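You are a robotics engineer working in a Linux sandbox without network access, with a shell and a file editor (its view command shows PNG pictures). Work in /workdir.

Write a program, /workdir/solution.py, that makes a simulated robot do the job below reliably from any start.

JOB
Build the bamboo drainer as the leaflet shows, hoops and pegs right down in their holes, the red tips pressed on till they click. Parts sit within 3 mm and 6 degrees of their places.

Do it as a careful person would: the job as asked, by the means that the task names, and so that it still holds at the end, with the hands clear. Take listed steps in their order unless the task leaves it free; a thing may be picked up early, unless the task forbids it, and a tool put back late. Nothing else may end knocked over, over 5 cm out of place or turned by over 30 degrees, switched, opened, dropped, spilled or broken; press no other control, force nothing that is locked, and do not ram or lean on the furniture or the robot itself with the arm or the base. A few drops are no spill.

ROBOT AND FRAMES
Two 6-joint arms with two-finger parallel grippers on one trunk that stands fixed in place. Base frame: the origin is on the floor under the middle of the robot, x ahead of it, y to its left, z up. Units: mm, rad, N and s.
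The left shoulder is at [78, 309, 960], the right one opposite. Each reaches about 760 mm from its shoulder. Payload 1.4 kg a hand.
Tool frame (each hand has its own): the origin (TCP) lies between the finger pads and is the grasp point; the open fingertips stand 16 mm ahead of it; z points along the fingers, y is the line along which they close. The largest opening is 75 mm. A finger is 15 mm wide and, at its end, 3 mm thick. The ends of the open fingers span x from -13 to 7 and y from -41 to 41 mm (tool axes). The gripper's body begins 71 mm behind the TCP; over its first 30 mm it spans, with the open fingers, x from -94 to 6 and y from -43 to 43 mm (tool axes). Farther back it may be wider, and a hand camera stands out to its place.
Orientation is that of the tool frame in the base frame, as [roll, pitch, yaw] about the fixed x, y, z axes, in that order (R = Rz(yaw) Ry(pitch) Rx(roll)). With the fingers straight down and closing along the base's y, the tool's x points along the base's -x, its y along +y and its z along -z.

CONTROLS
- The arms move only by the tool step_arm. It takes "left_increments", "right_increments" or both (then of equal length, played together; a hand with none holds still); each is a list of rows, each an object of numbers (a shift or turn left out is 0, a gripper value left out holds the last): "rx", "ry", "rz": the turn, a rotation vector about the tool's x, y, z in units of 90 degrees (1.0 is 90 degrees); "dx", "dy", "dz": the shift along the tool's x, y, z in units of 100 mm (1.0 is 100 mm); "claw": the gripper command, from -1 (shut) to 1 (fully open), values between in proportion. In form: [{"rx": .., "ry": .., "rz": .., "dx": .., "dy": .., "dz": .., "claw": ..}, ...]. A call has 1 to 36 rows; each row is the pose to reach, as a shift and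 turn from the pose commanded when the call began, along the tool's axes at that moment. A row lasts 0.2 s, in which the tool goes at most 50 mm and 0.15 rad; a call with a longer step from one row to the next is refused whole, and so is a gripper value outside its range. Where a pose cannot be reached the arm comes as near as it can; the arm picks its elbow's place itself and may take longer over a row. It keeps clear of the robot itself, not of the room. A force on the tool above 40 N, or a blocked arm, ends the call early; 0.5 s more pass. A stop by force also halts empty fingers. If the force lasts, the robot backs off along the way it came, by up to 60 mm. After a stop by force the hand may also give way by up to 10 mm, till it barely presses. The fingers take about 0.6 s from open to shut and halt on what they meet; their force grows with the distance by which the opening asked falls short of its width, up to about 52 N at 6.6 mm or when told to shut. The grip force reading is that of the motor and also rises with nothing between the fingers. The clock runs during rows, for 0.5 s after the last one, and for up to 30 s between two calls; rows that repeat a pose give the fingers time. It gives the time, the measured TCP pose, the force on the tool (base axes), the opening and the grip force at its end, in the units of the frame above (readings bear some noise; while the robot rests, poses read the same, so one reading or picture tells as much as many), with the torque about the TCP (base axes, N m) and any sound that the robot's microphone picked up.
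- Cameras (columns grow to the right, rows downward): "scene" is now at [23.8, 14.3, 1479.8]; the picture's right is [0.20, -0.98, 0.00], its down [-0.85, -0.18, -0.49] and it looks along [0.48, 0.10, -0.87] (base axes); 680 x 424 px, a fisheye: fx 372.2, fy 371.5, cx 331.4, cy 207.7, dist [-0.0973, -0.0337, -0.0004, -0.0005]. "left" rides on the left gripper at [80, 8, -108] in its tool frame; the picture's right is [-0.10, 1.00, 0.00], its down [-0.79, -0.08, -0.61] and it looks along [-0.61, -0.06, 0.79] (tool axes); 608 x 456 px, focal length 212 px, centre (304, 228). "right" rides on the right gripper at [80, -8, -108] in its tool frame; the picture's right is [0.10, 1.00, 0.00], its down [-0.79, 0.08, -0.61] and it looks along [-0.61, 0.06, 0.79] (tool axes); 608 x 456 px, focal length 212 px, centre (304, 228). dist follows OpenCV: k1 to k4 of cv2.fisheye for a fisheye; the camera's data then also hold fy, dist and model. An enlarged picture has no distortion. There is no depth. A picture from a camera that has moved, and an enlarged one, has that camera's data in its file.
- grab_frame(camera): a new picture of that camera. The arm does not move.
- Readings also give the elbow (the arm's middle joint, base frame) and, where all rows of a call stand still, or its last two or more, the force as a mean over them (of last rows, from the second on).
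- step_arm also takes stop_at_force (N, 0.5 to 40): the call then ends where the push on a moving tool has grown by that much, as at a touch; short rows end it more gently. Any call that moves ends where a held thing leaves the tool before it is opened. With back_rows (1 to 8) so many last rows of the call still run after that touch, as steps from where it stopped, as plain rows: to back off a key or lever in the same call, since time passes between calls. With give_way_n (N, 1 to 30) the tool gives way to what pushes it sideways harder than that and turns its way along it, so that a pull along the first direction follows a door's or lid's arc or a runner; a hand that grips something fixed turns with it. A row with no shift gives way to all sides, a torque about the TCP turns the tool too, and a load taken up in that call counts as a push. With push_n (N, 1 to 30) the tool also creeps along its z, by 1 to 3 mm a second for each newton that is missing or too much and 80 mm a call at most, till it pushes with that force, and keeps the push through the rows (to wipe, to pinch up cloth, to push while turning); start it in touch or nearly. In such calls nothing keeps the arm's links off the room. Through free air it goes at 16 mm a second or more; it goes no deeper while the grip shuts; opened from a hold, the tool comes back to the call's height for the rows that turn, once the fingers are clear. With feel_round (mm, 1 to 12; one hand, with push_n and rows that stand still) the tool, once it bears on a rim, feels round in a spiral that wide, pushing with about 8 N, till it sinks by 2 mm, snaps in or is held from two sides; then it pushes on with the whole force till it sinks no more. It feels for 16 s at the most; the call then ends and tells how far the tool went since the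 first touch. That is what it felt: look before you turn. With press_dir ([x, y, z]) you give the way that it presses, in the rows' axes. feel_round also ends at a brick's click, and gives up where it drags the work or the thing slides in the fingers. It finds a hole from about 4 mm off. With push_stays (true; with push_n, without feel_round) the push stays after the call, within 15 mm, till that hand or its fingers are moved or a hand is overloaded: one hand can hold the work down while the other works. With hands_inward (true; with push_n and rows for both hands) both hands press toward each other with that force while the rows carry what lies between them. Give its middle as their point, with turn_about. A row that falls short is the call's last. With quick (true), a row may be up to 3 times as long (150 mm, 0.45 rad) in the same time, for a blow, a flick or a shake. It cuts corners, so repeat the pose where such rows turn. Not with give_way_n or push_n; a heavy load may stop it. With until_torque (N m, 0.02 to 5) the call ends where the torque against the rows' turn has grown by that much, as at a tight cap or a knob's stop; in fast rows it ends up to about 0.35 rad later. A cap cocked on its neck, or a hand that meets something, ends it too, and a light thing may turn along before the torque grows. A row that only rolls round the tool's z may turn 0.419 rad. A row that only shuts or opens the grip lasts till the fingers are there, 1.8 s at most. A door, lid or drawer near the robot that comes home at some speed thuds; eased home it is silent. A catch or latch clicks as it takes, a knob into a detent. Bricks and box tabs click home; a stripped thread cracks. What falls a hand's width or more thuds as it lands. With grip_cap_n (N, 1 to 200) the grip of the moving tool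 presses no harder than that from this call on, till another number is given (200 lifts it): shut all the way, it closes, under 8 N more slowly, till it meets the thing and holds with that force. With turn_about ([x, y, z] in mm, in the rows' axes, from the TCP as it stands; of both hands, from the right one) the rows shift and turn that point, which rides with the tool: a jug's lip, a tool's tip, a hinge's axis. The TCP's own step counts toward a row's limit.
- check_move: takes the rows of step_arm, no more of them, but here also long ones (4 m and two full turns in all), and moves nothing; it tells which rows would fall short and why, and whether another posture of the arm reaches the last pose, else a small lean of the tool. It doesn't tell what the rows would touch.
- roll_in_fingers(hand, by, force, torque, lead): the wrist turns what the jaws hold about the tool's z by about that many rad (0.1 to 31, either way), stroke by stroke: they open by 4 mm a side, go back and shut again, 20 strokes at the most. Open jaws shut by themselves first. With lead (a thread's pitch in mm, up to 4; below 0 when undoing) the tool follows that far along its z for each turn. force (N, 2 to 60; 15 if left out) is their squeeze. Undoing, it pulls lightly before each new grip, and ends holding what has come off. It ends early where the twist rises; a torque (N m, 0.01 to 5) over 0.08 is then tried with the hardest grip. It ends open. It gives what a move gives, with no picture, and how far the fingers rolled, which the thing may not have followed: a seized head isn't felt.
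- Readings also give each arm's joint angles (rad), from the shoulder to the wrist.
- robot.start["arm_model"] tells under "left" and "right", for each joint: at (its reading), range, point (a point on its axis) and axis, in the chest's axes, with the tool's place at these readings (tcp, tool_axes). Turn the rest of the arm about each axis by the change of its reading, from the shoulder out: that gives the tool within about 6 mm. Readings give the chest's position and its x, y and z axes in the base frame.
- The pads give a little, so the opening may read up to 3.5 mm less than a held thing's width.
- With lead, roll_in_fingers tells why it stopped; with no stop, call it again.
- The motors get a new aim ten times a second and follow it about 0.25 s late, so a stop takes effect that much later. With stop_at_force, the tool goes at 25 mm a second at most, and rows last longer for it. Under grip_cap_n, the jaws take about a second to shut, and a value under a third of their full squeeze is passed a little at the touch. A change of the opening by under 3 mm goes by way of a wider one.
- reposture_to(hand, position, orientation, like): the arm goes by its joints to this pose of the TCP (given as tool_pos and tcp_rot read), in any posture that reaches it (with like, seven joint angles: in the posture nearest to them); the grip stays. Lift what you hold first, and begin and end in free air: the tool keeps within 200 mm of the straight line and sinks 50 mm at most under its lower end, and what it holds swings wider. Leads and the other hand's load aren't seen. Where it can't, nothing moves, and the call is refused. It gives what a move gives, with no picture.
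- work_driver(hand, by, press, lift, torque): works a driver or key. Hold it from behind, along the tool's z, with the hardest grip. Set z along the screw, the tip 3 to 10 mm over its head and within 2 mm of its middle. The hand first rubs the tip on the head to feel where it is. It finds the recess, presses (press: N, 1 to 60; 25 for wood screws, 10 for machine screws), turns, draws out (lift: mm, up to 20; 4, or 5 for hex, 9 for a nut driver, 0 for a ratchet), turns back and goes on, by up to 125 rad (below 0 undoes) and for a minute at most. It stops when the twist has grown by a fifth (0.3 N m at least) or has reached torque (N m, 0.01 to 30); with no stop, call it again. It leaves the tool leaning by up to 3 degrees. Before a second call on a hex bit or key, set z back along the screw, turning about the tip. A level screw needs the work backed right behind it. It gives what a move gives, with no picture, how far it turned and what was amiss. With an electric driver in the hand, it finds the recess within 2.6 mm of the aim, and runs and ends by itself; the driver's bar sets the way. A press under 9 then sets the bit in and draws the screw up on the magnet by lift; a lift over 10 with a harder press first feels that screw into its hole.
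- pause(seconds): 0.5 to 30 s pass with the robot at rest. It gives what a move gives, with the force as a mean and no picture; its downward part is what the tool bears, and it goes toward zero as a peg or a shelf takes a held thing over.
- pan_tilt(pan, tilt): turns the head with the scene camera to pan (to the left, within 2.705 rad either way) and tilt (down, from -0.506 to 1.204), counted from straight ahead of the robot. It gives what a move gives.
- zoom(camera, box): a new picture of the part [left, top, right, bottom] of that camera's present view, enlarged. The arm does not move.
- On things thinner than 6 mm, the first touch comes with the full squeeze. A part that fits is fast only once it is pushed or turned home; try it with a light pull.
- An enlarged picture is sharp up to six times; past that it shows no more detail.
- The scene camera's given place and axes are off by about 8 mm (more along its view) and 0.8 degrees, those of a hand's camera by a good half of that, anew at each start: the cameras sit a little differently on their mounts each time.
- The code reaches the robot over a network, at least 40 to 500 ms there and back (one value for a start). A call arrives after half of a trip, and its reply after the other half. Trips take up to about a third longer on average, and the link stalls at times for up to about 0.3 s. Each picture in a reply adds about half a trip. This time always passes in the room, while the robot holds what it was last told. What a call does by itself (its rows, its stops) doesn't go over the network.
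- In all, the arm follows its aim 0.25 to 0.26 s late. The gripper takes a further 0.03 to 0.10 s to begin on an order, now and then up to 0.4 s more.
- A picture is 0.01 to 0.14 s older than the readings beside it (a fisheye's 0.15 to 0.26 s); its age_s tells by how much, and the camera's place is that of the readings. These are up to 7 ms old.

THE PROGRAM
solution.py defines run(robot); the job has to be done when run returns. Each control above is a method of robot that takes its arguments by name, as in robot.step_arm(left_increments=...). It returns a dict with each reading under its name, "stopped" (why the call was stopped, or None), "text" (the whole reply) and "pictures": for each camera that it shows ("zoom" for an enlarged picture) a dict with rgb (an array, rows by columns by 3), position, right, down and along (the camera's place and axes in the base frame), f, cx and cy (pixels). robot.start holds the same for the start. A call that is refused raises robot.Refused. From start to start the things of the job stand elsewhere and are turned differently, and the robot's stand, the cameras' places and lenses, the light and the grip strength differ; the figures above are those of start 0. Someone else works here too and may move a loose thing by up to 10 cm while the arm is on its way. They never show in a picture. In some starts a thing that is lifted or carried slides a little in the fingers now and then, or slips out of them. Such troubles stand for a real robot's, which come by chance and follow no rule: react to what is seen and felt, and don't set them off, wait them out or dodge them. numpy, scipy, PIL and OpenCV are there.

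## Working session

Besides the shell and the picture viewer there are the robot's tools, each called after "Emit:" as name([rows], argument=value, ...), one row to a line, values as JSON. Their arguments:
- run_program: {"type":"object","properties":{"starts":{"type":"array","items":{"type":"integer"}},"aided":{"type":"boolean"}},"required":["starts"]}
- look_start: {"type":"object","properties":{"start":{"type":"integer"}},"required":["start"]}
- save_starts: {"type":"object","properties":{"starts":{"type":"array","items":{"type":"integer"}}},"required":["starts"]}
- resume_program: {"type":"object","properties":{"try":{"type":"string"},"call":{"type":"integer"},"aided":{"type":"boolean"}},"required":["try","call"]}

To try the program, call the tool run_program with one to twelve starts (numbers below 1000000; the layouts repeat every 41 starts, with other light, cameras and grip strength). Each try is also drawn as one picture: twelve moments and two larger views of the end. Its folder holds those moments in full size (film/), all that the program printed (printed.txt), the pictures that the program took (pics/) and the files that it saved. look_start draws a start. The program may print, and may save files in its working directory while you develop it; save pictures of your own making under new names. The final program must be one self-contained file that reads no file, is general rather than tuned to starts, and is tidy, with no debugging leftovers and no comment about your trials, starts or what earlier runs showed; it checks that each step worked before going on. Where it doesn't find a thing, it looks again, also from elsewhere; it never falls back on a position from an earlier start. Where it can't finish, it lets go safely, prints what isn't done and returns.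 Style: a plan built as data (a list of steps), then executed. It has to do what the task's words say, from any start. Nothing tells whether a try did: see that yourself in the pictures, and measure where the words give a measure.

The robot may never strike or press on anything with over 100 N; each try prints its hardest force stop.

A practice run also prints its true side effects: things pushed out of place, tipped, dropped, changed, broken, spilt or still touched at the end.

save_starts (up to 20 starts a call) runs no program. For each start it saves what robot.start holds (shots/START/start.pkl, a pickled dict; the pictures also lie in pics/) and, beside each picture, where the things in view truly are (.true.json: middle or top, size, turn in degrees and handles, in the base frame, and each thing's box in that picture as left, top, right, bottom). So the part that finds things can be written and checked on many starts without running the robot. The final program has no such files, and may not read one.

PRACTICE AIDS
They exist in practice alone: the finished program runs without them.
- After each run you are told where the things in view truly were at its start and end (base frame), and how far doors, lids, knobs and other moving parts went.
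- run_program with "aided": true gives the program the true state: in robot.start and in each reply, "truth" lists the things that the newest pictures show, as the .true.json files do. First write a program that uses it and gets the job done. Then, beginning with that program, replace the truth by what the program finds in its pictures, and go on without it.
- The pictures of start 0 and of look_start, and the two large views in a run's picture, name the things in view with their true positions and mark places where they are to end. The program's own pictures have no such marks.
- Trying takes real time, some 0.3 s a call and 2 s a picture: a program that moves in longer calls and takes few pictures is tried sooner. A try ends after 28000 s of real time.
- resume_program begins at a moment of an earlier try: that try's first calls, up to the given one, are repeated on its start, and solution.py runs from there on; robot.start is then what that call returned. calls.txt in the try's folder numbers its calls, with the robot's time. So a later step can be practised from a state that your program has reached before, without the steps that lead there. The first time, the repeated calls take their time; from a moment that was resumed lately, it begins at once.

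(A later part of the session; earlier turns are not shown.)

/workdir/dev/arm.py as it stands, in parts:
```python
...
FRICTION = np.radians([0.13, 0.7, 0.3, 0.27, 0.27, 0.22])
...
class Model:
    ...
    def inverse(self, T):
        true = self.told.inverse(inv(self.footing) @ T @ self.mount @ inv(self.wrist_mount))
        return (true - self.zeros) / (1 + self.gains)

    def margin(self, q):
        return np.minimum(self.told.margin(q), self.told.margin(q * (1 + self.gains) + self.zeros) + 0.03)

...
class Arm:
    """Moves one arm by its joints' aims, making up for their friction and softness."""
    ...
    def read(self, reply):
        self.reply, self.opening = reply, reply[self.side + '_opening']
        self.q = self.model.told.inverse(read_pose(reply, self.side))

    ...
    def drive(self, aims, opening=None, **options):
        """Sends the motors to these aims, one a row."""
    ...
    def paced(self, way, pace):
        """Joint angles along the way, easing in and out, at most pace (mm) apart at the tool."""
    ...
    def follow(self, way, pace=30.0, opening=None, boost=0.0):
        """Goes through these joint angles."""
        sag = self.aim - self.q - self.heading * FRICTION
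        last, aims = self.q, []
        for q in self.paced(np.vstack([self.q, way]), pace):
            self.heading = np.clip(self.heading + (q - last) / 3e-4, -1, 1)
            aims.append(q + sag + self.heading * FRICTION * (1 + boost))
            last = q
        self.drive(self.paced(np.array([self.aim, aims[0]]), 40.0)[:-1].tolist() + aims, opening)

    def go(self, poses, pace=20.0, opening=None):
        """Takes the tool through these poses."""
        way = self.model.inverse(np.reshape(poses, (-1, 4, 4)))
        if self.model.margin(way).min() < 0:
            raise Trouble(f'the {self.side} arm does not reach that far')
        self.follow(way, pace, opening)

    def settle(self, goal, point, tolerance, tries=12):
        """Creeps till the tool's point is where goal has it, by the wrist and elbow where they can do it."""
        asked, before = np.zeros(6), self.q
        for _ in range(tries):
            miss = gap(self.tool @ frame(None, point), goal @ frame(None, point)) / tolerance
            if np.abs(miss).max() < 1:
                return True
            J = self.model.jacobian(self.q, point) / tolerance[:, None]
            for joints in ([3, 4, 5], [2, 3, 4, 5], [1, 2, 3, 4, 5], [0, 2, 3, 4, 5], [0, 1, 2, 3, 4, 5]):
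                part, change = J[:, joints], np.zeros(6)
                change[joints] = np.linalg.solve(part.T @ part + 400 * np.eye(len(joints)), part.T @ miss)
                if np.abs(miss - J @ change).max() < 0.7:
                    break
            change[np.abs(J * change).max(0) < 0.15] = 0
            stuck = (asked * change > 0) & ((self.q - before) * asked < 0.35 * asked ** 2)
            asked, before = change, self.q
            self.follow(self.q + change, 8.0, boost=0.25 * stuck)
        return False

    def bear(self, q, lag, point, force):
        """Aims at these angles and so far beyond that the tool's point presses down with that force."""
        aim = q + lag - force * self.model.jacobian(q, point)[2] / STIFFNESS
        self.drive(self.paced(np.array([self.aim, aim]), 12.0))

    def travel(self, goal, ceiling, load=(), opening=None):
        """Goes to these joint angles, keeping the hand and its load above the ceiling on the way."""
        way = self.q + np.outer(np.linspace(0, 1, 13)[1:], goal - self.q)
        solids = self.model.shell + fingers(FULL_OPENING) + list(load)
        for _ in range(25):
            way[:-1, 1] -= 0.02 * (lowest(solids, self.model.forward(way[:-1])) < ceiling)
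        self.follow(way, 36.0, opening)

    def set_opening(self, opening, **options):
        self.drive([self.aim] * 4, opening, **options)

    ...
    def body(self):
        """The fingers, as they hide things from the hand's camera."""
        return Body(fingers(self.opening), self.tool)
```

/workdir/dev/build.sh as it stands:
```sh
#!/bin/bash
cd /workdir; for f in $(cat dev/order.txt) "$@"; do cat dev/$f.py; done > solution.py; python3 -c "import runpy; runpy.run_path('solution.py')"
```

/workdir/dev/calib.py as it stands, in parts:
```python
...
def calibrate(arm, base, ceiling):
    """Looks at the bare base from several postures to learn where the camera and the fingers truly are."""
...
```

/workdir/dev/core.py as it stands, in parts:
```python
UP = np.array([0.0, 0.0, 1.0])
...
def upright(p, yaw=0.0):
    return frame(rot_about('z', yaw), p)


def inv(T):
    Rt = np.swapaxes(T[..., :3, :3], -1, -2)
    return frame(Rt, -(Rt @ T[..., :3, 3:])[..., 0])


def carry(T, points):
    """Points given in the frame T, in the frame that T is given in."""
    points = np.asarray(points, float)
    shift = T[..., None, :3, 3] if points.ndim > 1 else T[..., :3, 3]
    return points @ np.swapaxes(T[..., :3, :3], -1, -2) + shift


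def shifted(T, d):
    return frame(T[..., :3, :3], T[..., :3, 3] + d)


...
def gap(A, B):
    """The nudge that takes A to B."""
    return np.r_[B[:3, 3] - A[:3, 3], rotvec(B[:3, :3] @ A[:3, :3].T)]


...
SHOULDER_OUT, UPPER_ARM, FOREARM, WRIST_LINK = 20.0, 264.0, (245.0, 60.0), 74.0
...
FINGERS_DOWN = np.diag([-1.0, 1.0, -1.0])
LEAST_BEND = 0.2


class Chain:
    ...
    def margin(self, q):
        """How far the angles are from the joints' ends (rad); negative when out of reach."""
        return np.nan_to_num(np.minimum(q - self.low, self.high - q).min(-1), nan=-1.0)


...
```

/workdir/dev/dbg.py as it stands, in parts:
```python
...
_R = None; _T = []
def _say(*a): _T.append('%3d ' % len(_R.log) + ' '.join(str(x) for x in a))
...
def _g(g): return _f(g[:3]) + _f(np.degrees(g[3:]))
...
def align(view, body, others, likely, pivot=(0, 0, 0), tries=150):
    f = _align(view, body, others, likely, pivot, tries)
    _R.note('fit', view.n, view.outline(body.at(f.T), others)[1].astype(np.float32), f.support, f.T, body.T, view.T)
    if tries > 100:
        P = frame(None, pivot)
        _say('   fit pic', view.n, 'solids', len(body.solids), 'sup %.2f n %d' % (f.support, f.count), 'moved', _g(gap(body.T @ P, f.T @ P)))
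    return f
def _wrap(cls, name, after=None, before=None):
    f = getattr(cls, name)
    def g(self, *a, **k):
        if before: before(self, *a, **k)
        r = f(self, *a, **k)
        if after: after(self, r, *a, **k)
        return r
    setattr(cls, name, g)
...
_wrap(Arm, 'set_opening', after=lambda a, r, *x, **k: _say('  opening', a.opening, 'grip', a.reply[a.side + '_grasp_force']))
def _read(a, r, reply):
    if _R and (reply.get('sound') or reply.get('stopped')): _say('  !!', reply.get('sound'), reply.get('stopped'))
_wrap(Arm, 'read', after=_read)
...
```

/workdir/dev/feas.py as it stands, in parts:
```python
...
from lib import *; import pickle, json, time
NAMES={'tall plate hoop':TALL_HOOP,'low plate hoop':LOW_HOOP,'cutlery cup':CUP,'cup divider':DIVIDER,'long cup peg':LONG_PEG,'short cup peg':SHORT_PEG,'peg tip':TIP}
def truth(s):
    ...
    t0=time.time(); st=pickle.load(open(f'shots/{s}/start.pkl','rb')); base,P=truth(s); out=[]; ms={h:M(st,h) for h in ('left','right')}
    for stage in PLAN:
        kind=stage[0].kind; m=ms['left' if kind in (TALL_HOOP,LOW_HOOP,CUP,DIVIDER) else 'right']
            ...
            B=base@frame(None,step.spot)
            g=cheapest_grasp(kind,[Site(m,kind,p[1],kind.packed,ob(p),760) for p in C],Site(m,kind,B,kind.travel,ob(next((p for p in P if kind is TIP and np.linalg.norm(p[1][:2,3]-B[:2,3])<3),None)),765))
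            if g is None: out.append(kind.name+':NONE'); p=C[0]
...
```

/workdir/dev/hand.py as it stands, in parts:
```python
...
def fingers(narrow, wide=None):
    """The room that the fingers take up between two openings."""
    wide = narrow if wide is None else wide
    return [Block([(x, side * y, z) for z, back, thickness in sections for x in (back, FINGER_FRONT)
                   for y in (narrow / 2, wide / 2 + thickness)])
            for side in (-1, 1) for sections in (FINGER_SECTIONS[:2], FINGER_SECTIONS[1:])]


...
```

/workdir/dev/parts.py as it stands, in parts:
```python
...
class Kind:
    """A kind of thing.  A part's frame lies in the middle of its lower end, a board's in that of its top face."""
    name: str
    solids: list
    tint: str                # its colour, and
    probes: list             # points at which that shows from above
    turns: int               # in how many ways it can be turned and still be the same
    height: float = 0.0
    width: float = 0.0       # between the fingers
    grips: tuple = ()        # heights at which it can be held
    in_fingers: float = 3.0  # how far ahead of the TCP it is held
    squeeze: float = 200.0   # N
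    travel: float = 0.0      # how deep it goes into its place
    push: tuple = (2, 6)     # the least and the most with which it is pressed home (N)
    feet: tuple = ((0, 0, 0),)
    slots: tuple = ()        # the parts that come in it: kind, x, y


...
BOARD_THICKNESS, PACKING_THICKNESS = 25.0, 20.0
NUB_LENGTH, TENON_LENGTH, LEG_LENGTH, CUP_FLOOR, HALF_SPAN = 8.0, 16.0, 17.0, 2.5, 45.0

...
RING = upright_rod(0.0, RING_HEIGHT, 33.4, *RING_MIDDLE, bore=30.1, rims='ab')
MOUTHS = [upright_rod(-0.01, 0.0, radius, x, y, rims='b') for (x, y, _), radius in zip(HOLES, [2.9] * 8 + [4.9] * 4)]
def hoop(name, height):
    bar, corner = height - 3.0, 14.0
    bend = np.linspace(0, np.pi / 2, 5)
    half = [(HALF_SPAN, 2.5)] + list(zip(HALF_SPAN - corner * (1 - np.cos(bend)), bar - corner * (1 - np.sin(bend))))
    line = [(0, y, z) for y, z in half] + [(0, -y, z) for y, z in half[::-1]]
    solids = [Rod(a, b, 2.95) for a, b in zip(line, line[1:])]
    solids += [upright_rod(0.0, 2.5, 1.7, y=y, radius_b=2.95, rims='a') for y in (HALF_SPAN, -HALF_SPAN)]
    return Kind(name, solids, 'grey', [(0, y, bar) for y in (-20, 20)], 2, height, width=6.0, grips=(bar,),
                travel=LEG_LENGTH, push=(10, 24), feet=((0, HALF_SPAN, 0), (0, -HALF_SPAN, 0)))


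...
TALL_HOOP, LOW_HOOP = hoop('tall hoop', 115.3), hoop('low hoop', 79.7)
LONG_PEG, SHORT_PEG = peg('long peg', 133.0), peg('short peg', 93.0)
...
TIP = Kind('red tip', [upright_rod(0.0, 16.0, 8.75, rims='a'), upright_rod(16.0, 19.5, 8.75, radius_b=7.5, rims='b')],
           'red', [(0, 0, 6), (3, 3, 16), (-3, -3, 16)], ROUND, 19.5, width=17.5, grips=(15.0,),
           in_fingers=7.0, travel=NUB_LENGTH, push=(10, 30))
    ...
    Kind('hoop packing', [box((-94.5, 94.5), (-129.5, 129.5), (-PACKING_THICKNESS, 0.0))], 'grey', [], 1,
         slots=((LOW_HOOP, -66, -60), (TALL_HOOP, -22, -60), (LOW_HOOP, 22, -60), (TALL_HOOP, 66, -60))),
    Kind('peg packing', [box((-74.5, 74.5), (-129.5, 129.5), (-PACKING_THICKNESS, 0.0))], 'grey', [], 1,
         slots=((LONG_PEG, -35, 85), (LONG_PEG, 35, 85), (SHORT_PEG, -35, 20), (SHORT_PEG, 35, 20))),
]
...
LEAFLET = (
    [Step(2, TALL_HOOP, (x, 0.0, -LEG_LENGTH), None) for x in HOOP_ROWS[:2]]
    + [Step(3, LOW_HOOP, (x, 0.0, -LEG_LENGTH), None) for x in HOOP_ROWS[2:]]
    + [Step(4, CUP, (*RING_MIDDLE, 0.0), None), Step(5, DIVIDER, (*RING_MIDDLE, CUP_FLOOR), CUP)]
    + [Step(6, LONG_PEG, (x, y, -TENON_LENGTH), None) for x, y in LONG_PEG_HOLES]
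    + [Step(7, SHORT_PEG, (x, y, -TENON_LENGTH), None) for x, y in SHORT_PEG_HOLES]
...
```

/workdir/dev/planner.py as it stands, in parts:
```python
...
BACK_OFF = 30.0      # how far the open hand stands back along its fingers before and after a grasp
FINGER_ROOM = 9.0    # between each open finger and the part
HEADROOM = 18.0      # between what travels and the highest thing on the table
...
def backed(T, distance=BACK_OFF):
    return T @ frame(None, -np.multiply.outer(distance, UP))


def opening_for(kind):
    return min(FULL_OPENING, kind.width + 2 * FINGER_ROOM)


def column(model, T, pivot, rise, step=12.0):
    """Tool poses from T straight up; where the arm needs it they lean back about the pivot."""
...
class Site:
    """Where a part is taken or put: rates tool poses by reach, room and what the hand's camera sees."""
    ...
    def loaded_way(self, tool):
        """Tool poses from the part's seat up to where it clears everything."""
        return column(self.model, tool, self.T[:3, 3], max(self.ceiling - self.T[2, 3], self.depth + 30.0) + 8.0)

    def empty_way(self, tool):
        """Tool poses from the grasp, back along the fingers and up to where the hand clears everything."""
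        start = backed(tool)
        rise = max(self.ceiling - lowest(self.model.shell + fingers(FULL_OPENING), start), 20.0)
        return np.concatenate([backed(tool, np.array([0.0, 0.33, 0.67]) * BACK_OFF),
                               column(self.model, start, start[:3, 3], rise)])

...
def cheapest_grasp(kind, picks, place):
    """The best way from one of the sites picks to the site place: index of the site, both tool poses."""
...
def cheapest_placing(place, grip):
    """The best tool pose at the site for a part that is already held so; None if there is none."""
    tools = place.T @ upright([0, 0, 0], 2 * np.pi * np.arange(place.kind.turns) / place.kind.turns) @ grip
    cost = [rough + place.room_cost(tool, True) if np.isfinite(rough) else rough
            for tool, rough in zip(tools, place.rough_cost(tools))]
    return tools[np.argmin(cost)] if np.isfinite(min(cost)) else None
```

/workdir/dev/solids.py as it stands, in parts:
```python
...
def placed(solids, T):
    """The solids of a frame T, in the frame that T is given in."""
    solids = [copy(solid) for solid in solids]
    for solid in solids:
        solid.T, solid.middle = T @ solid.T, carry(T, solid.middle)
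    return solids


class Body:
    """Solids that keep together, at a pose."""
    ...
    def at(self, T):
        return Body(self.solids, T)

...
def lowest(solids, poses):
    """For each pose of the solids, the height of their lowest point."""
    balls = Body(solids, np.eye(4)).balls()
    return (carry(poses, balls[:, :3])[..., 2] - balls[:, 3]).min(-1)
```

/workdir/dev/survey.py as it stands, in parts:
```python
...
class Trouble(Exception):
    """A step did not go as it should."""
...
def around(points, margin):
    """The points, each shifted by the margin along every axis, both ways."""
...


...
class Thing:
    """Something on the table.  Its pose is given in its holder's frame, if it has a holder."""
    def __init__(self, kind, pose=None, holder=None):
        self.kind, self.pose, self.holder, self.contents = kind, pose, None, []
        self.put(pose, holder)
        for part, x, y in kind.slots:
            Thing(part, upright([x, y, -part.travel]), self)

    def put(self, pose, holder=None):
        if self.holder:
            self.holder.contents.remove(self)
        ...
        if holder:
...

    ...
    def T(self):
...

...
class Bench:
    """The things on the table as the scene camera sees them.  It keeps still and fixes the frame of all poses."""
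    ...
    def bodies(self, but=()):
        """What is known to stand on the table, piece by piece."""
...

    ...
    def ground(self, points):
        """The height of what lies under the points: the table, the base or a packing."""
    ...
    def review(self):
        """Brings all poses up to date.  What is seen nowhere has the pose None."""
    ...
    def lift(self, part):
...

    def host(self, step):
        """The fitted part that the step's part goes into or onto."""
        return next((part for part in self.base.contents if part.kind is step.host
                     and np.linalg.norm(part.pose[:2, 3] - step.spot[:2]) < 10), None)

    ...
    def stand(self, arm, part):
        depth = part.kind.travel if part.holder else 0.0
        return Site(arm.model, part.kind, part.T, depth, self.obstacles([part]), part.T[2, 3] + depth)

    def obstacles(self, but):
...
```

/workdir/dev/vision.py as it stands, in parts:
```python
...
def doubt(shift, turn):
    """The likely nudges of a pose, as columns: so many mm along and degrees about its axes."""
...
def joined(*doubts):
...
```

```bash
cd /workdir/dev; python3 - <<'EOF'
s=open('core.py').read()
s=s.replace("LEAST_BEND = 0.2\n","LEAST_BEND = 0.15\n")
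s=s.replace('''        return np.nan_to_num(np.minimum(q - self.low, self.high - q).min(-1), nan=-1.0)''','''        spare = np.minimum(q - self.low, self.high - q).min(-1)
        stretch = 4 * (np.cos(LEAST_BEND / 2) - np.cos((q[..., 2] + np.arctan2(*FOREARM)) / 2))
        return np.nan_to_num(np.minimum(spare, stretch), nan=-1.0)''')
open('core.py','w').write(s)

s=open('arm.py').read()
s=s.replace('''        self.drive(self.paced(np.array([self.aim, aims[0]]), 40.0)[:-1].tolist() + aims, opening)''','''        self.drive(self.paced(np.array([self.aim, aims[0]]), 40.0)[:-1].tolist() + aims + aims[-1:], opening)''')
s=s.replace("self.follow(self.q + change, 8.0","self.follow(self.q + 0.8 * change, 8.0")
s=s.replace('''    def set_opening(self''','''    def rise(self, ceiling, load=()):
        """Goes straight up till the hand and its load are above the ceiling."""
        rise = ceiling - lowest(self.model.shell + fingers(self.opening) + list(load), self.tool)
        if rise > 0:
            way = column(self.model, self.tool, self.tool[:3, 3], rise + 5.0)
            self.go(way[:max(1, np.argmin(np.r_[self.model.margin(self.model.inverse(way)) >= 0, False]))], 12.0)

    def set_opening(self''')
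open('arm.py','w').write(s)

s=open('parts.py').read()
s=s.replace("NUB_LENGTH, TENON_LENGTH, LEG_LENGTH, CUP_FLOOR, HALF_SPAN = 8.0, 16.0, 17.0, 2.5, 45.0","NUB_LENGTH, TENON_LENGTH, LEG_LENGTH, CUP_FLOOR, HALF_SPAN = 8.0, 16.0, 18.0, 2.5, 45.0")
s=s.replace("travel=LEG_LENGTH, push=(10, 24)","in_fingers=0.0, travel=LEG_LENGTH, push=(9, 24)")
s=s.replace("the parts that come in it: kind, x, y","the parts that come in it: kind, x, y, z")
s=s.replace("slots=((LOW_HOOP, -66, -60), (TALL_HOOP, -22, -60), (LOW_HOOP, 22, -60), (TALL_HOOP, 66, -60))),","slots=[(kind, x, -60, -17) for kind, x in zip((LOW_HOOP, TALL_HOOP) * 2, (-66, -22, 22, 66))]),")
s=s.replace("slots=((LONG_PEG, -35, 85), (LONG_PEG, 35, 85), (SHORT_PEG, -35, 20), (SHORT_PEG, 35, 20))),","slots=[(kind, x, y, -16) for kind, y in ((LONG_PEG, 85), (SHORT_PEG, 20)) for x in (-35, 35)]),")
open('parts.py','w').write(s)

s=open('survey.py').read()
s=s.replace('''        for part, x, y in kind.slots:
            Thing(part, upright([x, y, -part.travel]), self)''','''        for part, *spot in kind.slots:
            Thing(part, upright(spot), self)''')
s=s.replace('''        depth = part.kind.travel if part.holder else 0.0
        return Site(arm.model, part.kind, part.T, depth, self.obstacles([part]), part.T[2, 3] + depth)''','''        floor = self.ground(part.T[None, :3, 3])[0]
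        return Site(arm.model, part.kind, part.T, max(floor - part.T[2, 3], 0.0), self.obstacles([part]), floor)''')
s=s.replace('''    def host(self''','''    def lose(self, part):
        self.lift(part)
        self.things.append(part)

    def host(self''')
open('survey.py','w').write(s)
EOF
cat > skills.py <<'EOF'


# ---------------------------------------------------------------- handling a part

HOVER, FIRST_DIP = 7.0, 6.0    # how far over its mouth a part is aimed, and how far it is first let down into it
LEAST_SUPPORT = 0.5
SEATED = 1.2                   # how high a part may stand and count as right down


class Track:
    """The pose of some solids as the hand's camera makes it out, and the nudges that are still likely."""

    def __init__(self, solids, T, spread, pivot):
        self.solids, self.T, self.spread, self.pivot = solids, T, spread, pivot

    def fit(self, view, others, drift, carrier=np.eye(4)):
        return align(view, Body(self.solids, carrier @ self.T), others, joined(self.spread, drift), self.pivot)

    def accept(self, fit, carrier=np.eye(4)):
        self.T, self.spread = inv(carrier) @ fit.T, fit.spread


class Handler:
    """Takes one part with one arm and fits it."""

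    def __init__(self, arm, bench, part):
        self.arm, self.bench, self.part, self.kind = arm, bench, part, part.kind
        self.held = None

    # -- looking

    def watch(self, thing, spot):
        """Begins to follow a thing with the hand's camera; spot, in its frame, is the point that matters."""
        self.thing, self.included, self.looked_from = thing, [thing] + thing.contents, self.arm.tool
        self.track = Track(thing.whole(), thing.T, doubt((5, 5, 4), (0.6, 0.6, 1.5)), spot)

    def narrow_to(self, host):
        """Goes on with just what the part goes into: the host, or else the base's ring and empty holes."""
        if host:
            spot = carry(inv(host.T) @ self.thing.T, self.track.pivot)
            self.track = Track(host.kind.solids, self.as_seen(host.T), doubt((1.5, 1.5, 1.0), (0.7, 0.7, 0.1)), spot)
            self.thing = host
        else:
            feet = np.vstack([[0, 0, 0]] + [carry(part.pose, part.kind.feet) for part in self.thing.contents])
            self.track.solids = [RING] + [mouth for mouth in MOUTHS
                                          if np.linalg.norm((feet - mouth.middle)[:, :2], axis=1).min() > 5]
        self.included = [self.thing]

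    def as_seen(self, T):
        """A pose of the bench, where the hand's camera has it."""
        return self.track.T @ inv(self.thing.T) @ T

    def surroundings(self, but=()):
        return [body.at(self.as_seen(body.T)) for body in self.bench.bodies(but)] + [self.arm.body()]

    def carried(self):
        return [Body(self.kind.solids, self.arm.tool @ self.held.T)] if self.held else []

    def look(self, reach, needed=True):
        """Takes a picture of the held part and so far round the spot, and brings both up to date."""
        points = [carry(self.track.T, around([self.track.pivot], reach))]
        view = self.arm.view(np.vstack(points + [body.balls()[:, :3] for body in self.carried()]), 10.0)
        if self.held:
            self.look_at_held(view)
        moved = np.linalg.norm(gap(self.looked_from, self.arm.tool) * [1, 1, 1, 200, 200, 200])
        drift = doubt(0.6 + min(0.02 * moved, 1.5), 0.1 + min(0.002 * moved, 0.3))
        fit = self.track.fit(view, self.surroundings(self.included) + self.carried(), drift)
        if fit.count >= 15 and fit.support >= LEAST_SUPPORT:
            self.track.accept(fit)
            self.looked_from = self.arm.tool
        elif needed or fit.count >= 60:
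            raise Trouble(f'the hand does not see the {self.thing.kind.name} where it was')
        return view

    def look_at_held(self, view):
        tool, axes = self.arm.tool, np.kron(np.eye(2), self.held.T[:3, :3].T)
        fits = [self.held.fit(view, self.surroundings(), axes @ drift, tool)
                for drift in (doubt((0.2, 0.1, 0.2), (0.1, 0.2, 0.1)), doubt((4, 0.5, 4), (1.5, 6, 2)))]
        fit = fits[int(fits[1].support > fits[0].support + 0.04)]
        if fit.support < LEAST_SUPPORT:
            raise Trouble(f'the hand does not see the {self.kind.name} between its fingers')
        self.held.accept(fit, tool)

    def seen_in_place(self, view, seat):
        """The part's pose on the bench, taking it that its lower end is in line with its seat; or None."""
        fit = align(view, Body(self.kind.solids, self.as_seen(seat)), self.surroundings(),
                    doubt((0.3, 0.3, 3.0), (1.5, 1.5, 2.0)), self.kind.travel / 2 * UP)
        return self.thing.T @ inv(self.track.T) @ fit.T if fit.support >= LEAST_SUPPORT else None

    # -- taking

    def grips_it(self):
        return -4.0 < self.arm.opening - self.kind.width < 2.0

    def take(self, site, tool):
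        arm, kind, part = self.arm, self.kind, self.part
        whole, grip_point = part.holder or part, kind.in_fingers * UP
        way = site.empty_way(tool)
        arm.travel(arm.model.inverse(way[-1]), site.ceiling - 5, opening=opening_for(kind))
        self.watch(whole, carry(inv(whole.T) @ part.T, kind.height / 2 * UP))
        reach = kind.height / 2 + (50 if part.holder else 15)
        self.look(reach, needed=False)
        rise = way[-1, 2, 3] - way[3, 2, 3]
        for height in (rise / 2, 0.0) if rise > 60 else (0.0,):
            way = site.empty_way(self.as_seen(tool))[:2:-1]
            arm.go(way[(way[:, 2, 3] > way[-1, 2, 3] + height - 1) & (way[:, 2, 3] < arm.tool[2, 3] + 6)])
            self.look(reach)
        arm.settle(backed(self.as_seen(tool)), grip_point, np.array([2.0, 2.0, 2.5, 0.03, 0.03, 0.03]))
        arm.go(site.empty_way(self.as_seen(tool))[2::-1], 10.0)
        arm.settle(self.as_seen(tool), grip_point, np.array([1.2, 1.2, 1.5, 0.02, 0.02, 0.02]))
        arm.set_opening(0.0, grip_cap_n=kind.squeeze)
        if not self.grips_it():
            raise Trouble(f'the fingers closed to {arm.opening:.0f} mm on the {kind.name}')
        held, meant = inv(arm.tool) @ self.as_seen(part.T), inv(tool) @ part.T
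        pivot, axes = carry(inv(meant), grip_point), np.kron(np.eye(2), meant[:3, :3].T)
        self.held = Track(kind.solids, shifted(meant, (carry(held, pivot) - grip_point) * [1, 0, 1]),
                          axes @ doubt((1.5, 0.8, 1.5), (1.0, 1.5, 1.0)), pivot)
        way = site.loaded_way(self.as_seen(tool))
        self.bench.lift(part)
        arm.go(way[1:4], 6.0)
        arm.go(way[3:])

    # -- fitting

    def fit_in(self, step):
        arm, kind, base = self.arm, self.kind, self.bench.base
        site = self.bench.seat(arm, step)
        tool = cheapest_placing(site, inv(self.held.T))
        if tool is None:
            raise Trouble(f'the {kind.name} cannot be brought to its place as it is held')
        seat = tool @ self.held.T
        arm.travel(arm.model.inverse(site.loaded_way(tool)[-1]), site.ceiling - 5, self.load())
        self.watch(base, carry(inv(base.T), seat[:3, 3] + kind.travel * UP))
        self.look(90.0, needed=False)
        for height in kind.travel + np.array([45.0, 18.0]):
            way = site.loaded_way(self.goal(seat, 0.0))[::-1]
            rise, now = (way @ self.held.T)[:, 2, 3] - self.as_seen(seat)[2, 3], self.offset(seat)[2]
            if now > height + 12:
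                arm.go(way[(rise > height - 6) & (rise < now + 6)])
                self.look(70.0)
        self.narrow_to(self.bench.host(step))
        self.enter(seat)
        for least in (kind.push[0], kind.push[1]):
            self.press(seat, least, kind.push[1])
            found = self.seen_in_place(self.look(30.0, needed=False), seat)
            if found is not None and found[2, 3] < seat[2, 3] + SEATED:
                break
        else:
            raise Trouble(f'the {kind.name} does not go right down')
        self.let_go(seat)

    def load(self):
        return placed(self.kind.solids, self.held.T) if self.held else []

    def goal(self, seat, height):
        """The tool's pose at which the held part is so far over its seat."""
        return shifted(self.as_seen(seat), height * UP) @ inv(self.held.T)

    def offset(self, seat):
        """The nudge from the seat to the held part."""
        return gap(self.as_seen(seat), self.arm.tool @ self.held.T)

    def enter(self, seat):
        """Gets the part's lower end into the mouth of its place."""
        arm, kind = self.arm, self.kind
        tolerance = np.array([0.8, 0.8, 2.0, 0.015, 0.015, 0.01 if len(kind.feet) > 1 else 0.04])
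        for _ in range(8):
            for _ in range(4):
                arm.settle(self.goal(seat, kind.travel + HOVER), self.held.T[:3, 3], tolerance)
                self.look(30.0)
                if (np.abs(self.offset(seat) / tolerance)[[0, 1, 3, 4, 5]] < 2.0).all():
                    break
            arm.settle(self.goal(seat, kind.travel + 3.0), self.held.T[:3, 3], tolerance)
            self.free_lag = arm.aim - arm.q - arm.heading * FRICTION
            for depth in (2.0, FIRST_DIP, FIRST_DIP):
                arm.go(self.goal(seat, kind.travel - depth), 4.0)
                if self.offset(seat)[2] < kind.travel - 3.0:
                    return
            self.look(30.0)
            arm.go(self.goal(seat, kind.travel + HOVER + 2), 6.0)
        raise Trouble(f'the {kind.name} does not go into its place')

    def press(self, seat, least, most):
        """Lets the part down, pushing harder where it sticks, and eases off again."""
        arm, model, point = self.arm, self.arm.model, self.held.T[:3, 3]
        lag, force, left = arm.aim - arm.q, 0.0, self.offset(seat)[2]
        for _ in range(40):
            arm.bear(model.inverse(self.goal(seat, left - max(3.0, left / 3))), lag, point, force)
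            before, left = left, self.offset(seat)[2]
            lag = lag + 0.4 * (model.inverse(self.goal(seat, left)) - arm.q)
            if before - left < 1.0:
                if force >= (least if left < 1.0 else most):
                    break
                force += 3.0
        arm.bear(model.inverse(self.goal(seat, left)), self.free_lag + arm.heading * FRICTION / 2, point, 0.0)
        arm.settle(self.goal(seat, self.offset(seat)[2]), self.kind.in_fingers * UP,
                   np.array([1.0, 1.0, 3.0, 0.03, 0.03, 0.03]), 3)

    def let_go(self, seat):
        arm, base = self.arm, self.bench.base
        arm.set_opening(opening_for(self.kind))
        self.held = None
        self.bench.lose(self.part)
        arm.go(backed(arm.tool, np.linspace(10.0, BACK_OFF, 3)), 10.0)
        self.track.pivot = carry(inv(self.thing.T) @ seat, self.kind.height / 2 * UP)
        found = self.seen_in_place(self.look(self.kind.height / 2 + 15, needed=False), seat)
        if found is None:
            raise Trouble(f'the {self.kind.name} is not seen in its place')
        self.bench.lift(self.part)
        self.part.put(inv(base.T) @ found, base)

    def retreat(self):
        """Takes the hand up and out of the scene camera's way, with the part if it still has it."""
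        arm = self.arm
        if self.held and not self.grips_it():
            self.held = None
            self.bench.lose(self.part)
        if not self.held and arm.opening < self.kind.width + FINGER_ROOM:
            arm.set_opening(opening_for(self.kind))
            arm.go(backed(arm.tool), 10.0)
        ceiling = self.bench.ceiling()
        arm.rise(ceiling, self.load())
        arm.travel(arm.rest, ceiling, self.load())
EOF
cat >> survey.py <<'EOF'

    def ceiling(self):
        """A height that is clear of everything on the table."""
        balls = np.vstack([body.balls() for body in self.bodies()])
        return (balls[:, 2] + balls[:, 3]).max() + HEADROOM
EOF
cat > job.py <<'EOF'


# ---------------------------------------------------------------- the job

TRIES = 5


def make_plan(base, arms):
    """The leaflet's steps in its order; within one, the place farthest from the arm comes first."""
    def far_first(step):
        root = arms[step.number > 5].model.root
        return step.number, -np.linalg.norm((carry(base, step.spot) - root)[:2])

    return sorted(LEAFLET, key=far_first)


def choose(bench, arms, step):
    """A handler for a part of the step's kind, the site where that stands and the tool's pose to take it."""
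    parts = [part for part in bench.parts if part.kind is step.kind and part.holder is not bench.base
             and (part.holder or part).pose is not None]
    if not parts or bench.base.pose is None:
        raise Trouble(f'the {step.kind.name if not parts else "base"} is nowhere to be seen')
    for arm in sorted(arms, key=lambda arm: abs(arm.model.root[1] - parts[0].T[1, 3])):
        sites = [bench.stand(arm, part) for part in parts]
        grasp = cheapest_grasp(step.kind, sites, bench.seat(arm, step))
        if grasp:
            return Handler(arm, bench, parts[grasp[0]]), sites[grasp[0]], grasp[1]
    raise Trouble(f'neither hand can bring the {step.kind.name} to its place')


def carry_out(bench, arms, step):
    handler = None
    for _ in range(TRIES):
        try:
            bench.review()
            if not (handler and handler.held):
                handler, site, tool = choose(bench, arms, step)
                handler.take(site, tool)
            handler.fit_in(step)
            handler.retreat()
            return
        except Trouble as trouble:
            print(f'Step {step.number}: {trouble}.')
            if handler:
                handler.retreat()
    raise Trouble('gave up')


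def work(robot):
    arms = [Arm(robot, side) for side in ('left', 'right')]
    for arm in arms:
        arm.travel(arm.rest, 930)
    bench = Bench(robot)
    bench.review()
    for arm in arms:
        calibrate(arm, bench.base.T, bench.table + 160)
        arm.travel(arm.rest, bench.table + 190)
    for step in make_plan(bench.base.T, arms):
        carry_out(bench, arms, step)
EOF
python3 - <<'EOF'
s=open('arm.py').read()
s=s.replace("tolerance, tries=12)","tolerance, tries=5)")
open('arm.py','w').write(s)
s=open('dbg.py').read()
s=s.replace("def _read(a","""_wrap(Handler, 'seen_in_place', after=lambda h, r, view, seat: _say(' SEEN', h.kind.name, None if r is None else _g(gap(seat, r))))
_wrap(Handler, 'retreat', before=lambda h: _say(' retreat', _tb.format_exc()[-90:].strip().split('\\n')[-1]))
def _read(a""")
s=s.replace("if _R and (reply.get('sound') or reply.get('stopped')): _say('  !!', reply.get('sound'), reply.get('stopped'))","""t = [l for l in reply['text'].split('\\n') if l and not l.startswith(('left', 'right', 'time', 'chest', 'head'))]
    if _R and len(_R.log) > 1 and (t or reply.get('stopped')): _say('  !!', t, reply.get('stopped'))""")
open('dbg.py','w').write(s)
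s=open('feas.py').read()
s=s.replace("kind.packed","max(760-p[1][2,3],0)").replace("for stage in PLAN:","for stage in [[x for x in LEAFLET if x.number==n] for n in range(2,9)]:").replace("'peg tip':TIP","'peg tip':TIP")
open('feas.py','w').write(s)
EOF
cd ..; dev/build.sh rec dbg; (OMP_NUM_THREADS=1 python3 dev/feas.py 0 1 2 3 4 5 6 7 8 9 > /tmp/o1 &  OMP_NUM_THREADS=1 python3 dev/feas.py 10 11 12 13 14 15 16 17 18 19 > /tmp/o2; wait; cat /tmp/o1 /tmp/o2)
```

```text
0 53/3.0 44/3.7 40/1.9 32/1.7 30/1.0 40/2.8 25/0.5 25/0.4 30/1.2 25/0.7 30/1.1 25/0.5 10/0.1 10/-0.1 1s
1 21/0.5 20/1.0 21/0.2 22/1.2 30/1.1 35/2.4 35/1.3 25/0.4 35/1.5 missing 35/1.5 35/1.3 25/0.4 missing 1s
2 32/0.9 25/1.1 22/0.5 18/0.5 10/-0.2 15/1.0 10/-0.1 10/-0.2 5/-0.0 10/0.1 5/0.0 0/-0.1 10/-0.1 5/-0.2 2s
3 18/0.4 16/0.8 21/0.2 22/1.2 35/1.1 40/2.8 25/0.5 10/0.3 0/-0.0 0/-0.2 30/0.8 20/0.4 5/0.0 0/-0.1 1s
4 29/0.7 25/1.0 18/0.5 18/0.4 10/0.1 15/1.0 30/0.8 25/0.7 45/2.4 25/1.7 40/1.8 35/1.1 30/0.7 10/0.3 3s
5 7/-0.2 7/0.2 11/0.2 10/0.6 30/0.9 40/2.6 30/1.0 25/0.5 5/0.2 0/-0.1 35/1.2 30/1.0 5/0.1 0/-0.0 2s
6 16/0.0 16/0.4 18/0.4 16/0.3 20/0.3 25/1.4 30/0.7 20/0.4 20/0.3 0/0.1 30/0.8 25/0.5 20/0.2 0/-0.0 1s
7 16/0.1 16/0.4 18/0.3 22/1.2 40/1.4 45/3.9 30/1.2 25/0.7 0/0.3 0/0.2 35/1.1 30/0.7 5/-0.1 0/-0.0 1s
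8 21/0.3 18/0.6 16/0.5 11/0.3 10/-0.2 15/0.9 0/0.1 5/-0.2 5/-0.1 0/0.0 10/0.0 5/0.1 5/-0.2 5/-0.2 2s
9 7/-0.2 7/0.2 11/0.2 18/0.9 40/1.6 45/4.5 25/0.4 5/-0.0 0/0.3 0/-0.2 25/0.5 5/0.1 5/0.0 0/-0.2 1s
10 10/-0.1 11/0.3 11/0.2 18/0.8 30/0.7 missing 35/1.4 30/1.2 20/0.4 0/-0.0 40/1.7 30/0.9 10/0.7 5/-0.1 2s
11 7/-0.2 7/0.2 11/0.1 14/0.8 40/1.5 45/4.1 40/1.7 35/1.3 30/1.2 5/0.2 45/1.9 35/1.3 30/0.7 10/0.0 1s
12 59/4.6 57/5.2 44/3.0 40/2.6 10/0.2 30/1.7 20/0.4 25/0.4 35/1.6 30/1.0 35/1.6 30/0.9 10/0.3 15/0.0 1s
13 30/0.8 20/1.0 16/0.6 11/0.4 5/-0.2 15/0.9 10/-0.2 10/0.1 20/0.4 15/0.2 20/0.3 5/0.3 10/-0.1 5/-0.2 3s
14 59/3.6 50/5.0 42/2.4 38/2.3 40/1.7 35/2.0 30/0.8 30/0.8 45/4.9 40/1.8 45/2.7 40/1.6 30/0.9 missing 2s
15 53/2.8 44/3.5 40/1.8 32/1.6 25/0.4 30/1.7 10/0.2 25/0.4 5/0.2 0/0.2 10/0.4 5/-0.0 10/-0.1 10/-0.2 1s
16 7/-0.2 7/0.2 10/0.1 18/0.7 25/0.5 35/2.0 25/0.4 20/0.3 5/0.0 5/-0.2 25/0.6 10/0.2 0/-0.2 0/-0.2 2s
17 21/0.3 18/0.6 22/1.0 31/2.7 55/3.8 60/11.4 10/0.4 20/0.5 5/0.0 0/0.1 20/0.5 20/0.1 0/-0.2 5/0.0 3s
18 28/0.9 25/1.3 31/1.7 36/4.2 55/4.0 60/11.5 25/0.8 missing 10/0.2 0/-0.2 30/0.7 25/0.6 10/0.1 5/-0.2 1s
19 33/1.0 25/1.2 25/0.6 18/0.6 25/0.4 25/1.5 25/0.5 20/0.4 35/1.5 25/0.7 35/1.4 30/1.0 25/0.4 15/0.1 1s
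```

Emit:
run_program(starts=[5,8])

```text
start 5: the program ran to its end; ended at 520 s after 352 calls; force stops 0; side effects: none; picture: runs/017_start5/film.png
truly, at the start (base frame, mm): drainer base middle [422.0, 27.0, 758.0], turned -23.0 degrees; tall plate hoop middle [358.0, 356.0, 801.0], turned -75.0 degrees; tall plate hoop middle [380.0, 271.0, 801.0], turned -75.0 degrees; low plate hoop middle [347.0, 399.0, 783.0], turned -75.0 degrees; low plate hoop middle [369.0, 314.0, 783.0], turned -75.0 degrees; cutlery cup middle [438.0, 421.0, 805.0], turned 111.0 degrees; cup divider middle [505.0, 326.0, 815.0], turned -75.0 degrees; long cup peg middle [484.0, -258.0, 810.0], turned -85.0 degrees; long cup peg middle [489.0, -328.0, 810.0], turned -85.0 degrees; short cup peg middle [419.0, -263.0, 790.0], turned -85.0 degrees; short cup peg middle [425.0, -333.0, 790.0], turned -85.0 degrees; peg tip middle [339.0, -239.0, 770.0], turned 110.0 degrees; peg tip middle [360.0, -338.0, 770.0], turned 95.0 degrees; peg tip middle [289.0, -266.0, 770.0], turned 94.0 degrees; peg tip middle [308.0, -342.0, 770.0], turned 95.0 degrees; hoop packing middle [421.0, 350.0, 750.0], turned -75.0 degrees
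truly, at the end (base frame, mm): drainer base middle [422.0, 27.0, 758.0], turned -23.0 degrees; tall plate hoop middle [324.0, 69.0, 805.0], turned 157.0 degrees; tall plate hoop middle [297.0, 81.0, 805.0], turned 157.0 degrees; low plate hoop middle [383.0, 44.0, 787.0], turned 157.0 degrees; low plate hoop middle [354.0, 57.0, 787.0], turned 156.0 degrees; cutlery cup middle [536.0, -21.0, 810.0], turned 108.0 degrees; cup divider middle [506.0, 326.0, 815.0], turned -75.0 degrees; long cup peg middle [484.0, -258.0, 810.0], turned -85.0 degrees; long cup peg middle [489.0, -328.0, 810.0], turned -85.0 degrees; short cup peg middle [419.0, -263.0, 790.0], turned -85.0 degrees; short cup peg middle [425.0, -333.0, 790.0], turned -85.0 degrees; peg tip middle [339.0, -239.0, 770.0], turned 110.0 degrees; peg tip middle [360.0, -338.0, 770.0], turned 95.0 degrees; peg tip middle [289.0, -266.0, 770.0], turned 94.0 degrees; peg tip middle [308.0, -342.0, 770.0], turned 95.0 degrees
Step 4: the hand does not see the base where it was.
Step 4: neither hand can bring the cup to its place.
Step 4: neither hand can bring the cup to its place.
Step 4: neither hand can bring the cup to its place.
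Step 4: neither hand can bring the cup to its place.
<run_path>.Trouble: gave up

start 8: the program ran to its end; ended at 567 s after 331 calls; force stops 0; side effects: none; picture: runs/017_start8/film.png
truly, at the start (base frame, mm): drainer base middle [358.0, -18.0, 758.0], turned 76.0 degrees; tall plate hoop middle [332.0, 317.0, 801.0], turned -95.0 degrees; tall plate hoop middle [325.0, 229.0, 801.0], turned -95.0 degrees; low plate hoop middle [335.0, 361.0, 783.0], turned -95.0 degrees; low plate hoop middle [328.0, 273.0, 783.0], turned -95.0 degrees; cutlery cup middle [468.0, 329.0, 805.0], turned -95.0 degrees; cup divider middle [461.0, 239.0, 815.0], turned -95.0 degrees; long cup peg middle [426.0, -282.0, 810.0], turned -75.0 degrees; long cup peg middle [444.0, -350.0, 810.0], turned -75.0 degrees; short cup peg middle [363.0, -299.0, 790.0], turned -75.0 degrees; short cup peg middle [381.0, -367.0, 790.0], turned -75.0 degrees; peg tip middle [309.0, -282.0, 770.0], turned 41.0 degrees; peg tip middle [309.0, -395.0, 770.0], turned 72.0 degrees; peg tip middle [250.0, -303.0, 770.0], turned -154.0 degrees; peg tip middle [268.0, -397.0, 770.0], turned 105.0 degrees; hoop packing middle [390.0, 290.0, 750.0], turned -95.0 degrees
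truly, at the end (base frame, mm): drainer base middle [358.0, -18.0, 758.0], turned 76.0 degrees; tall plate hoop middle [333.0, -119.0, 805.0], turned -104.0 degrees; tall plate hoop middle [325.0, -152.0, 805.0], turned -104.0 degrees; low plate hoop middle [348.0, -59.0, 787.0], turned -104.0 degrees; low plate hoop middle [340.0, -90.0, 787.0], turned -104.0 degrees; cutlery cup middle [387.0, 102.0, 810.0], turned -129.0 degrees; cup divider middle [461.0, 239.0, 815.0], turned -95.0 degrees; long cup peg middle [426.0, -282.0, 810.0], turned -75.0 degrees; long cup peg middle [444.0, -350.0, 810.0], turned -75.0 degrees; short cup peg middle [363.0, -299.0, 790.0], turned -75.0 degrees; short cup peg middle [381.0, -367.0, 790.0], turned -75.0 degrees; peg tip middle [309.0, -282.0, 770.0], turned 41.0 degrees; peg tip middle [309.0, -395.0, 770.0], turned 72.0 degrees; peg tip middle [250.0, -303.0, 770.0], turned -154.0 degrees; peg tip middle [268.0, -397.0, 770.0], turned 105.0 degrees; peg packing middle [353.0, -338.0, 750.0], turned -75.0 degrees
Step 4: the hand does not see the base where it was.
Step 4: neither hand can bring the cup to its place.
Step 4: neither hand can bring the cup to its place.
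Step 4: neither hand can bring the cup to its place.
Step 4: neither hand can bring the cup to its place.
<run_path>.Trouble: gave up
```

```bash
cd /workdir; for s in 5 8; do grep -E "TAKE|SEEN|!!|retreat.*Troub|enter|Error|line " runs/017_start$s/trace.txt | cut -c1-150; done
```

```text
 69 TAKE tall hoop [357 356 751] lean 7
 84  enter lean 6 [-0.5 -0.4 33.6][-0.2 -0.0 -0.2]
122  SEEN tall hoop [-0.3 0.1 -0.1][0.5 0.7 -0.1]
125  SEEN tall hoop [-0.2 0.1 -0.9][0.3 0.0 0.0]
131 TAKE tall hoop [380 271 751] lean 7
145  enter lean 6 [-1.1 -2.2 36.0][-0.2 -0.0 -0.4]
182  SEEN tall hoop [0.2 -0.2 0.1][-0.1 0.9 -0.3]
185  SEEN tall hoop [0.1 -0.0 -0.9][0.6 1.8 -0.1]
191 TAKE low hoop [345 398 751] lean 11
212  enter lean 10 [-0.9 -3.2 32.8][-0.6 -0.1 -0.3]
232  SEEN low hoop [0.1 -0.1 0.0][0.2 1.5 -0.2]
235  SEEN low hoop [0.1 -0.0 0.4][-0.3 0.3 -0.2]
241 TAKE low hoop [368 313 751] lean 11
257  enter lean 11 [0.3 -2.2 34.3][-0.2 -0.2 -0.4]
277  SEEN low hoop [-0.2 0.1 0.2][-0.5 -0.6 0.1]
280  SEEN low hoop [-0.1 0.0 -1.1][-0.3 -0.1 -0.0]
286 TAKE cup [437 421 767] lean 35
301  enter lean 35 [-1.5 -3.1 32.9][-0.1 0.0 0.2]
325  SEEN cup [-0.2 -0.5 0.2][-0.0 0.3 -0.0]
328  retreat <run_path>.Trouble: the hand does not see the base where it was
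337  retreat <run_path>.Trouble: neither hand can bring the cup to its place
342  retreat <run_path>.Trouble: neither hand can bring the cup to its place
347  retreat <run_path>.Trouble: neither hand can bring the cup to its place
352  retreat <run_path>.Trouble: neither hand can bring the cup to its place
  File "solution.py", line 1591, in run
  File "solution.py", line 1508, in work
  File "solution.py", line 1495, in carry_out
 79 TAKE tall hoop [322 226 743] lean 18
 95  enter lean 17 [-1.8 1.4 23.9][0.6 0.4 0.2]
112  SEEN tall hoop [0.1 0.1 -1.5][0.2 0.1 -0.1]
115  SEEN tall hoop [0.0 0.0 -1.6][0.2 0.3 -0.0]
123 TAKE tall hoop [329 314 743] lean 14
138  enter lean 14 [1.0 -1.4 36.2][-0.1 -0.5 -0.1]
155  SEEN tall hoop [-0.1 -0.1 -1.6][0.1 0.5 -0.0]
158  SEEN tall hoop [-0.2 -0.4 -2.3][-2.6 1.3 0.0]
166 TAKE low hoop [326 270 743] lean 22
182  enter lean 23 [-1.2 -0.9 34.3][-0.2 -0.3 -0.3]
204  SEEN low hoop [0.1 -0.0 -0.1][-0.2 0.2 -0.1]
207  SEEN low hoop [0.2 0.1 -0.3][-0.1 0.1 0.1]
215 TAKE low hoop [333 358 743] lean 11
231  enter lean 11 [-0.2 -0.8 37.6][-0.2 -0.3 -0.1]
257  SEEN low hoop [-0.2 -0.3 0.9][1.0 -0.5 0.2]
260  SEEN low hoop [-0.1 -0.1 -1.0][-0.0 0.1 0.0]
267 TAKE cup [466 326 760] lean 0
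282  enter lean 0 [-1.1 1.0 33.2][0.1 0.1 0.1]
294  SEEN cup [0.5 0.0 0.7][0.2 -0.3 0.0]
297  retreat <run_path>.Trouble: the hand does not see the base where it was
310  retreat <run_path>.Trouble: neither hand can bring the cup to its place
317  retreat <run_path>.Trouble: neither hand can bring the cup to its place
324  retreat <run_path>.Trouble: neither hand can bring the cup to its place
331  retreat <run_path>.Trouble: neither hand can bring the cup to its place
  File "solution.py", line 1591, in run
  File "solution.py", line 1508, in work
  File "solution.py", line 1495, in carry_out
```

```bash
cd /workdir; awk '$1>=84 && $1<=125' runs/017_start5/trace.txt | grep -v "fit pic" | cut -c1-110;  awk '$1>=138 && $1<=158' runs/017_start8/trace.txt | grep -v "fit pic" | cut -c1-110
```

```text
 84  enter lean 6 [-0.5 -0.4 33.6][-0.2 -0.0 -0.2]
 88   settle True [-0.2 0.4 -1.1][-0.3 -0.1 0.2]
 89   look [-0.3 0.6 23.9][0.0 -0.4 0.1]
 91   settle True [-0.3 0.4 -0.1][0.0 -0.5 -0.0]
 92   go [1.5 -0.1 18.4][-0.2 -0.4 0.2] F [-2 0 -0]
 93   go [1.1 -1.8 18.0][-0.3 -0.4 -0.1] F [-2 2 6]
 94   go [6.2 -1.8 17.6][-0.4 -1.3 -0.1] F [-2 2 7]
 95   look [2.1 -1.2 17.6][0.1 0.8 -0.2]
 96   go [-1.1 0.4 17.0][0.2 1.0 -0.0] F [2 -2 -0]
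101   settle False [0.5 -1.0 -0.2][-0.4 -0.1 0.1]
102   look [1.0 -0.6 24.4][-0.9 -0.5 0.3]
107   settle False [0.3 -0.8 0.1][-0.5 0.1 -0.1]
108   go [-1.0 0.5 17.1][-0.1 0.3 0.2] F [0 1 1]
109   go [-0.5 -0.1 12.0][0.2 0.1 -0.2] F [0 -0 1]
110   bear 0.0 [-0.5 -0.0 8.0][0.1 -0.0 -0.1] F [0 1 0]
111   bear 0.0 [-0.6 -0.2 5.7][0.1 0.0 -0.1] F [0 -0 2]
112   bear 0.0 [-0.5 0.5 2.1][-0.0 -0.1 -0.1] F [-1 1 0]
113   bear 0.0 [-0.3 0.4 -0.2][-0.2 -0.2 0.0] F [-0 0 2]
114   bear 0.0 [-0.8 -0.1 -0.2][-0.2 -0.2 -0.1] F [0 1 3]
115   bear 3.0 [-0.6 0.3 -0.6][0.0 -0.3 -0.1] F [-3 4 6]
116   bear 6.0 [-0.4 0.0 -0.8][-0.0 -0.1 -0.1] F [-0 2 8]
117   bear 9.0 [-0.4 0.4 -1.3][0.0 -0.1 -0.0] F [-0 2 13]
118   bear 0.0 [2.8 -0.4 -0.1][-0.1 -0.5 -0.0] F [1 -2 1]
121   settle False [0.2 -0.5 -0.2][0.1 -0.2 -0.1]
122   look [-0.6 -0.8 0.0][-0.0 0.9 -0.1]
122  SEEN tall hoop [-0.3 0.1 -0.1][0.5 0.7 -0.1]
123   opening 23.9 grip 0.0
125  SEEN tall hoop [-0.2 0.1 -0.9][0.3 0.0 0.0]
125  retreat NoneType: None
138  enter lean 14 [1.0 -1.4 36.2][-0.1 -0.5 -0.1]
139   settle True [-0.2 0.5 1.5][0.1 -0.4 -0.1]
140   look [-0.9 0.7 26.1][0.2 -0.1 -0.1]
143   settle True [-0.5 -0.3 -1.0][-0.1 -0.2 0.2]
144   go [1.5 -0.9 18.5][-0.4 -0.4 -0.2] F [-1 0 1]
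145   go [0.3 -1.4 14.9][-0.3 -0.2 -0.2] F [-2 3 1]
146   bear 0.0 [0.0 -1.9 14.8][-0.3 -0.3 -0.2] F [2 -3 3]
147   bear 3.0 [0.3 -0.7 14.0][-0.3 -0.1 -0.1] F [-2 1 5]
148   bear 6.0 [0.3 -0.6 13.6][-0.0 -0.2 -0.1] F [-2 0 8]
149   bear 9.0 [-0.5 -0.7 12.6][0.0 0.0 -0.2] F [-3 2 10]
150   bear 12.0 [-1.7 -1.1 11.3][-0.1 0.4 -0.4] F [-4 4 13]
151   bear 12.0 [-2.3 -2.0 11.3][-0.2 0.3 -0.5] F [-2 -0 14]
152   bear 15.0 [-1.2 11.0 -7.9][1.9 0.8 0.1] F [-5 4 11]
153   bear 15.0 [-1.2 5.1 -8.9][1.1 0.3 -0.1] F [0 -1 19]
154   bear 0.0 [0.2 -0.7 -4.9][-0.4 0.2 0.0] F [-3 5 -2]
154   settle True [0.5 -0.0 -0.0][-0.4 0.2 0.0]
155   look [1.1 -1.0 -3.1][-0.2 0.1 0.1]
155  SEEN tall hoop [-0.1 -0.1 -1.6][0.1 0.5 -0.0]
156   opening 24.4 grip 0.0
158  SEEN tall hoop [-0.2 -0.4 -2.3][-2.6 1.3 0.0]
158  retreat NoneType: None
```

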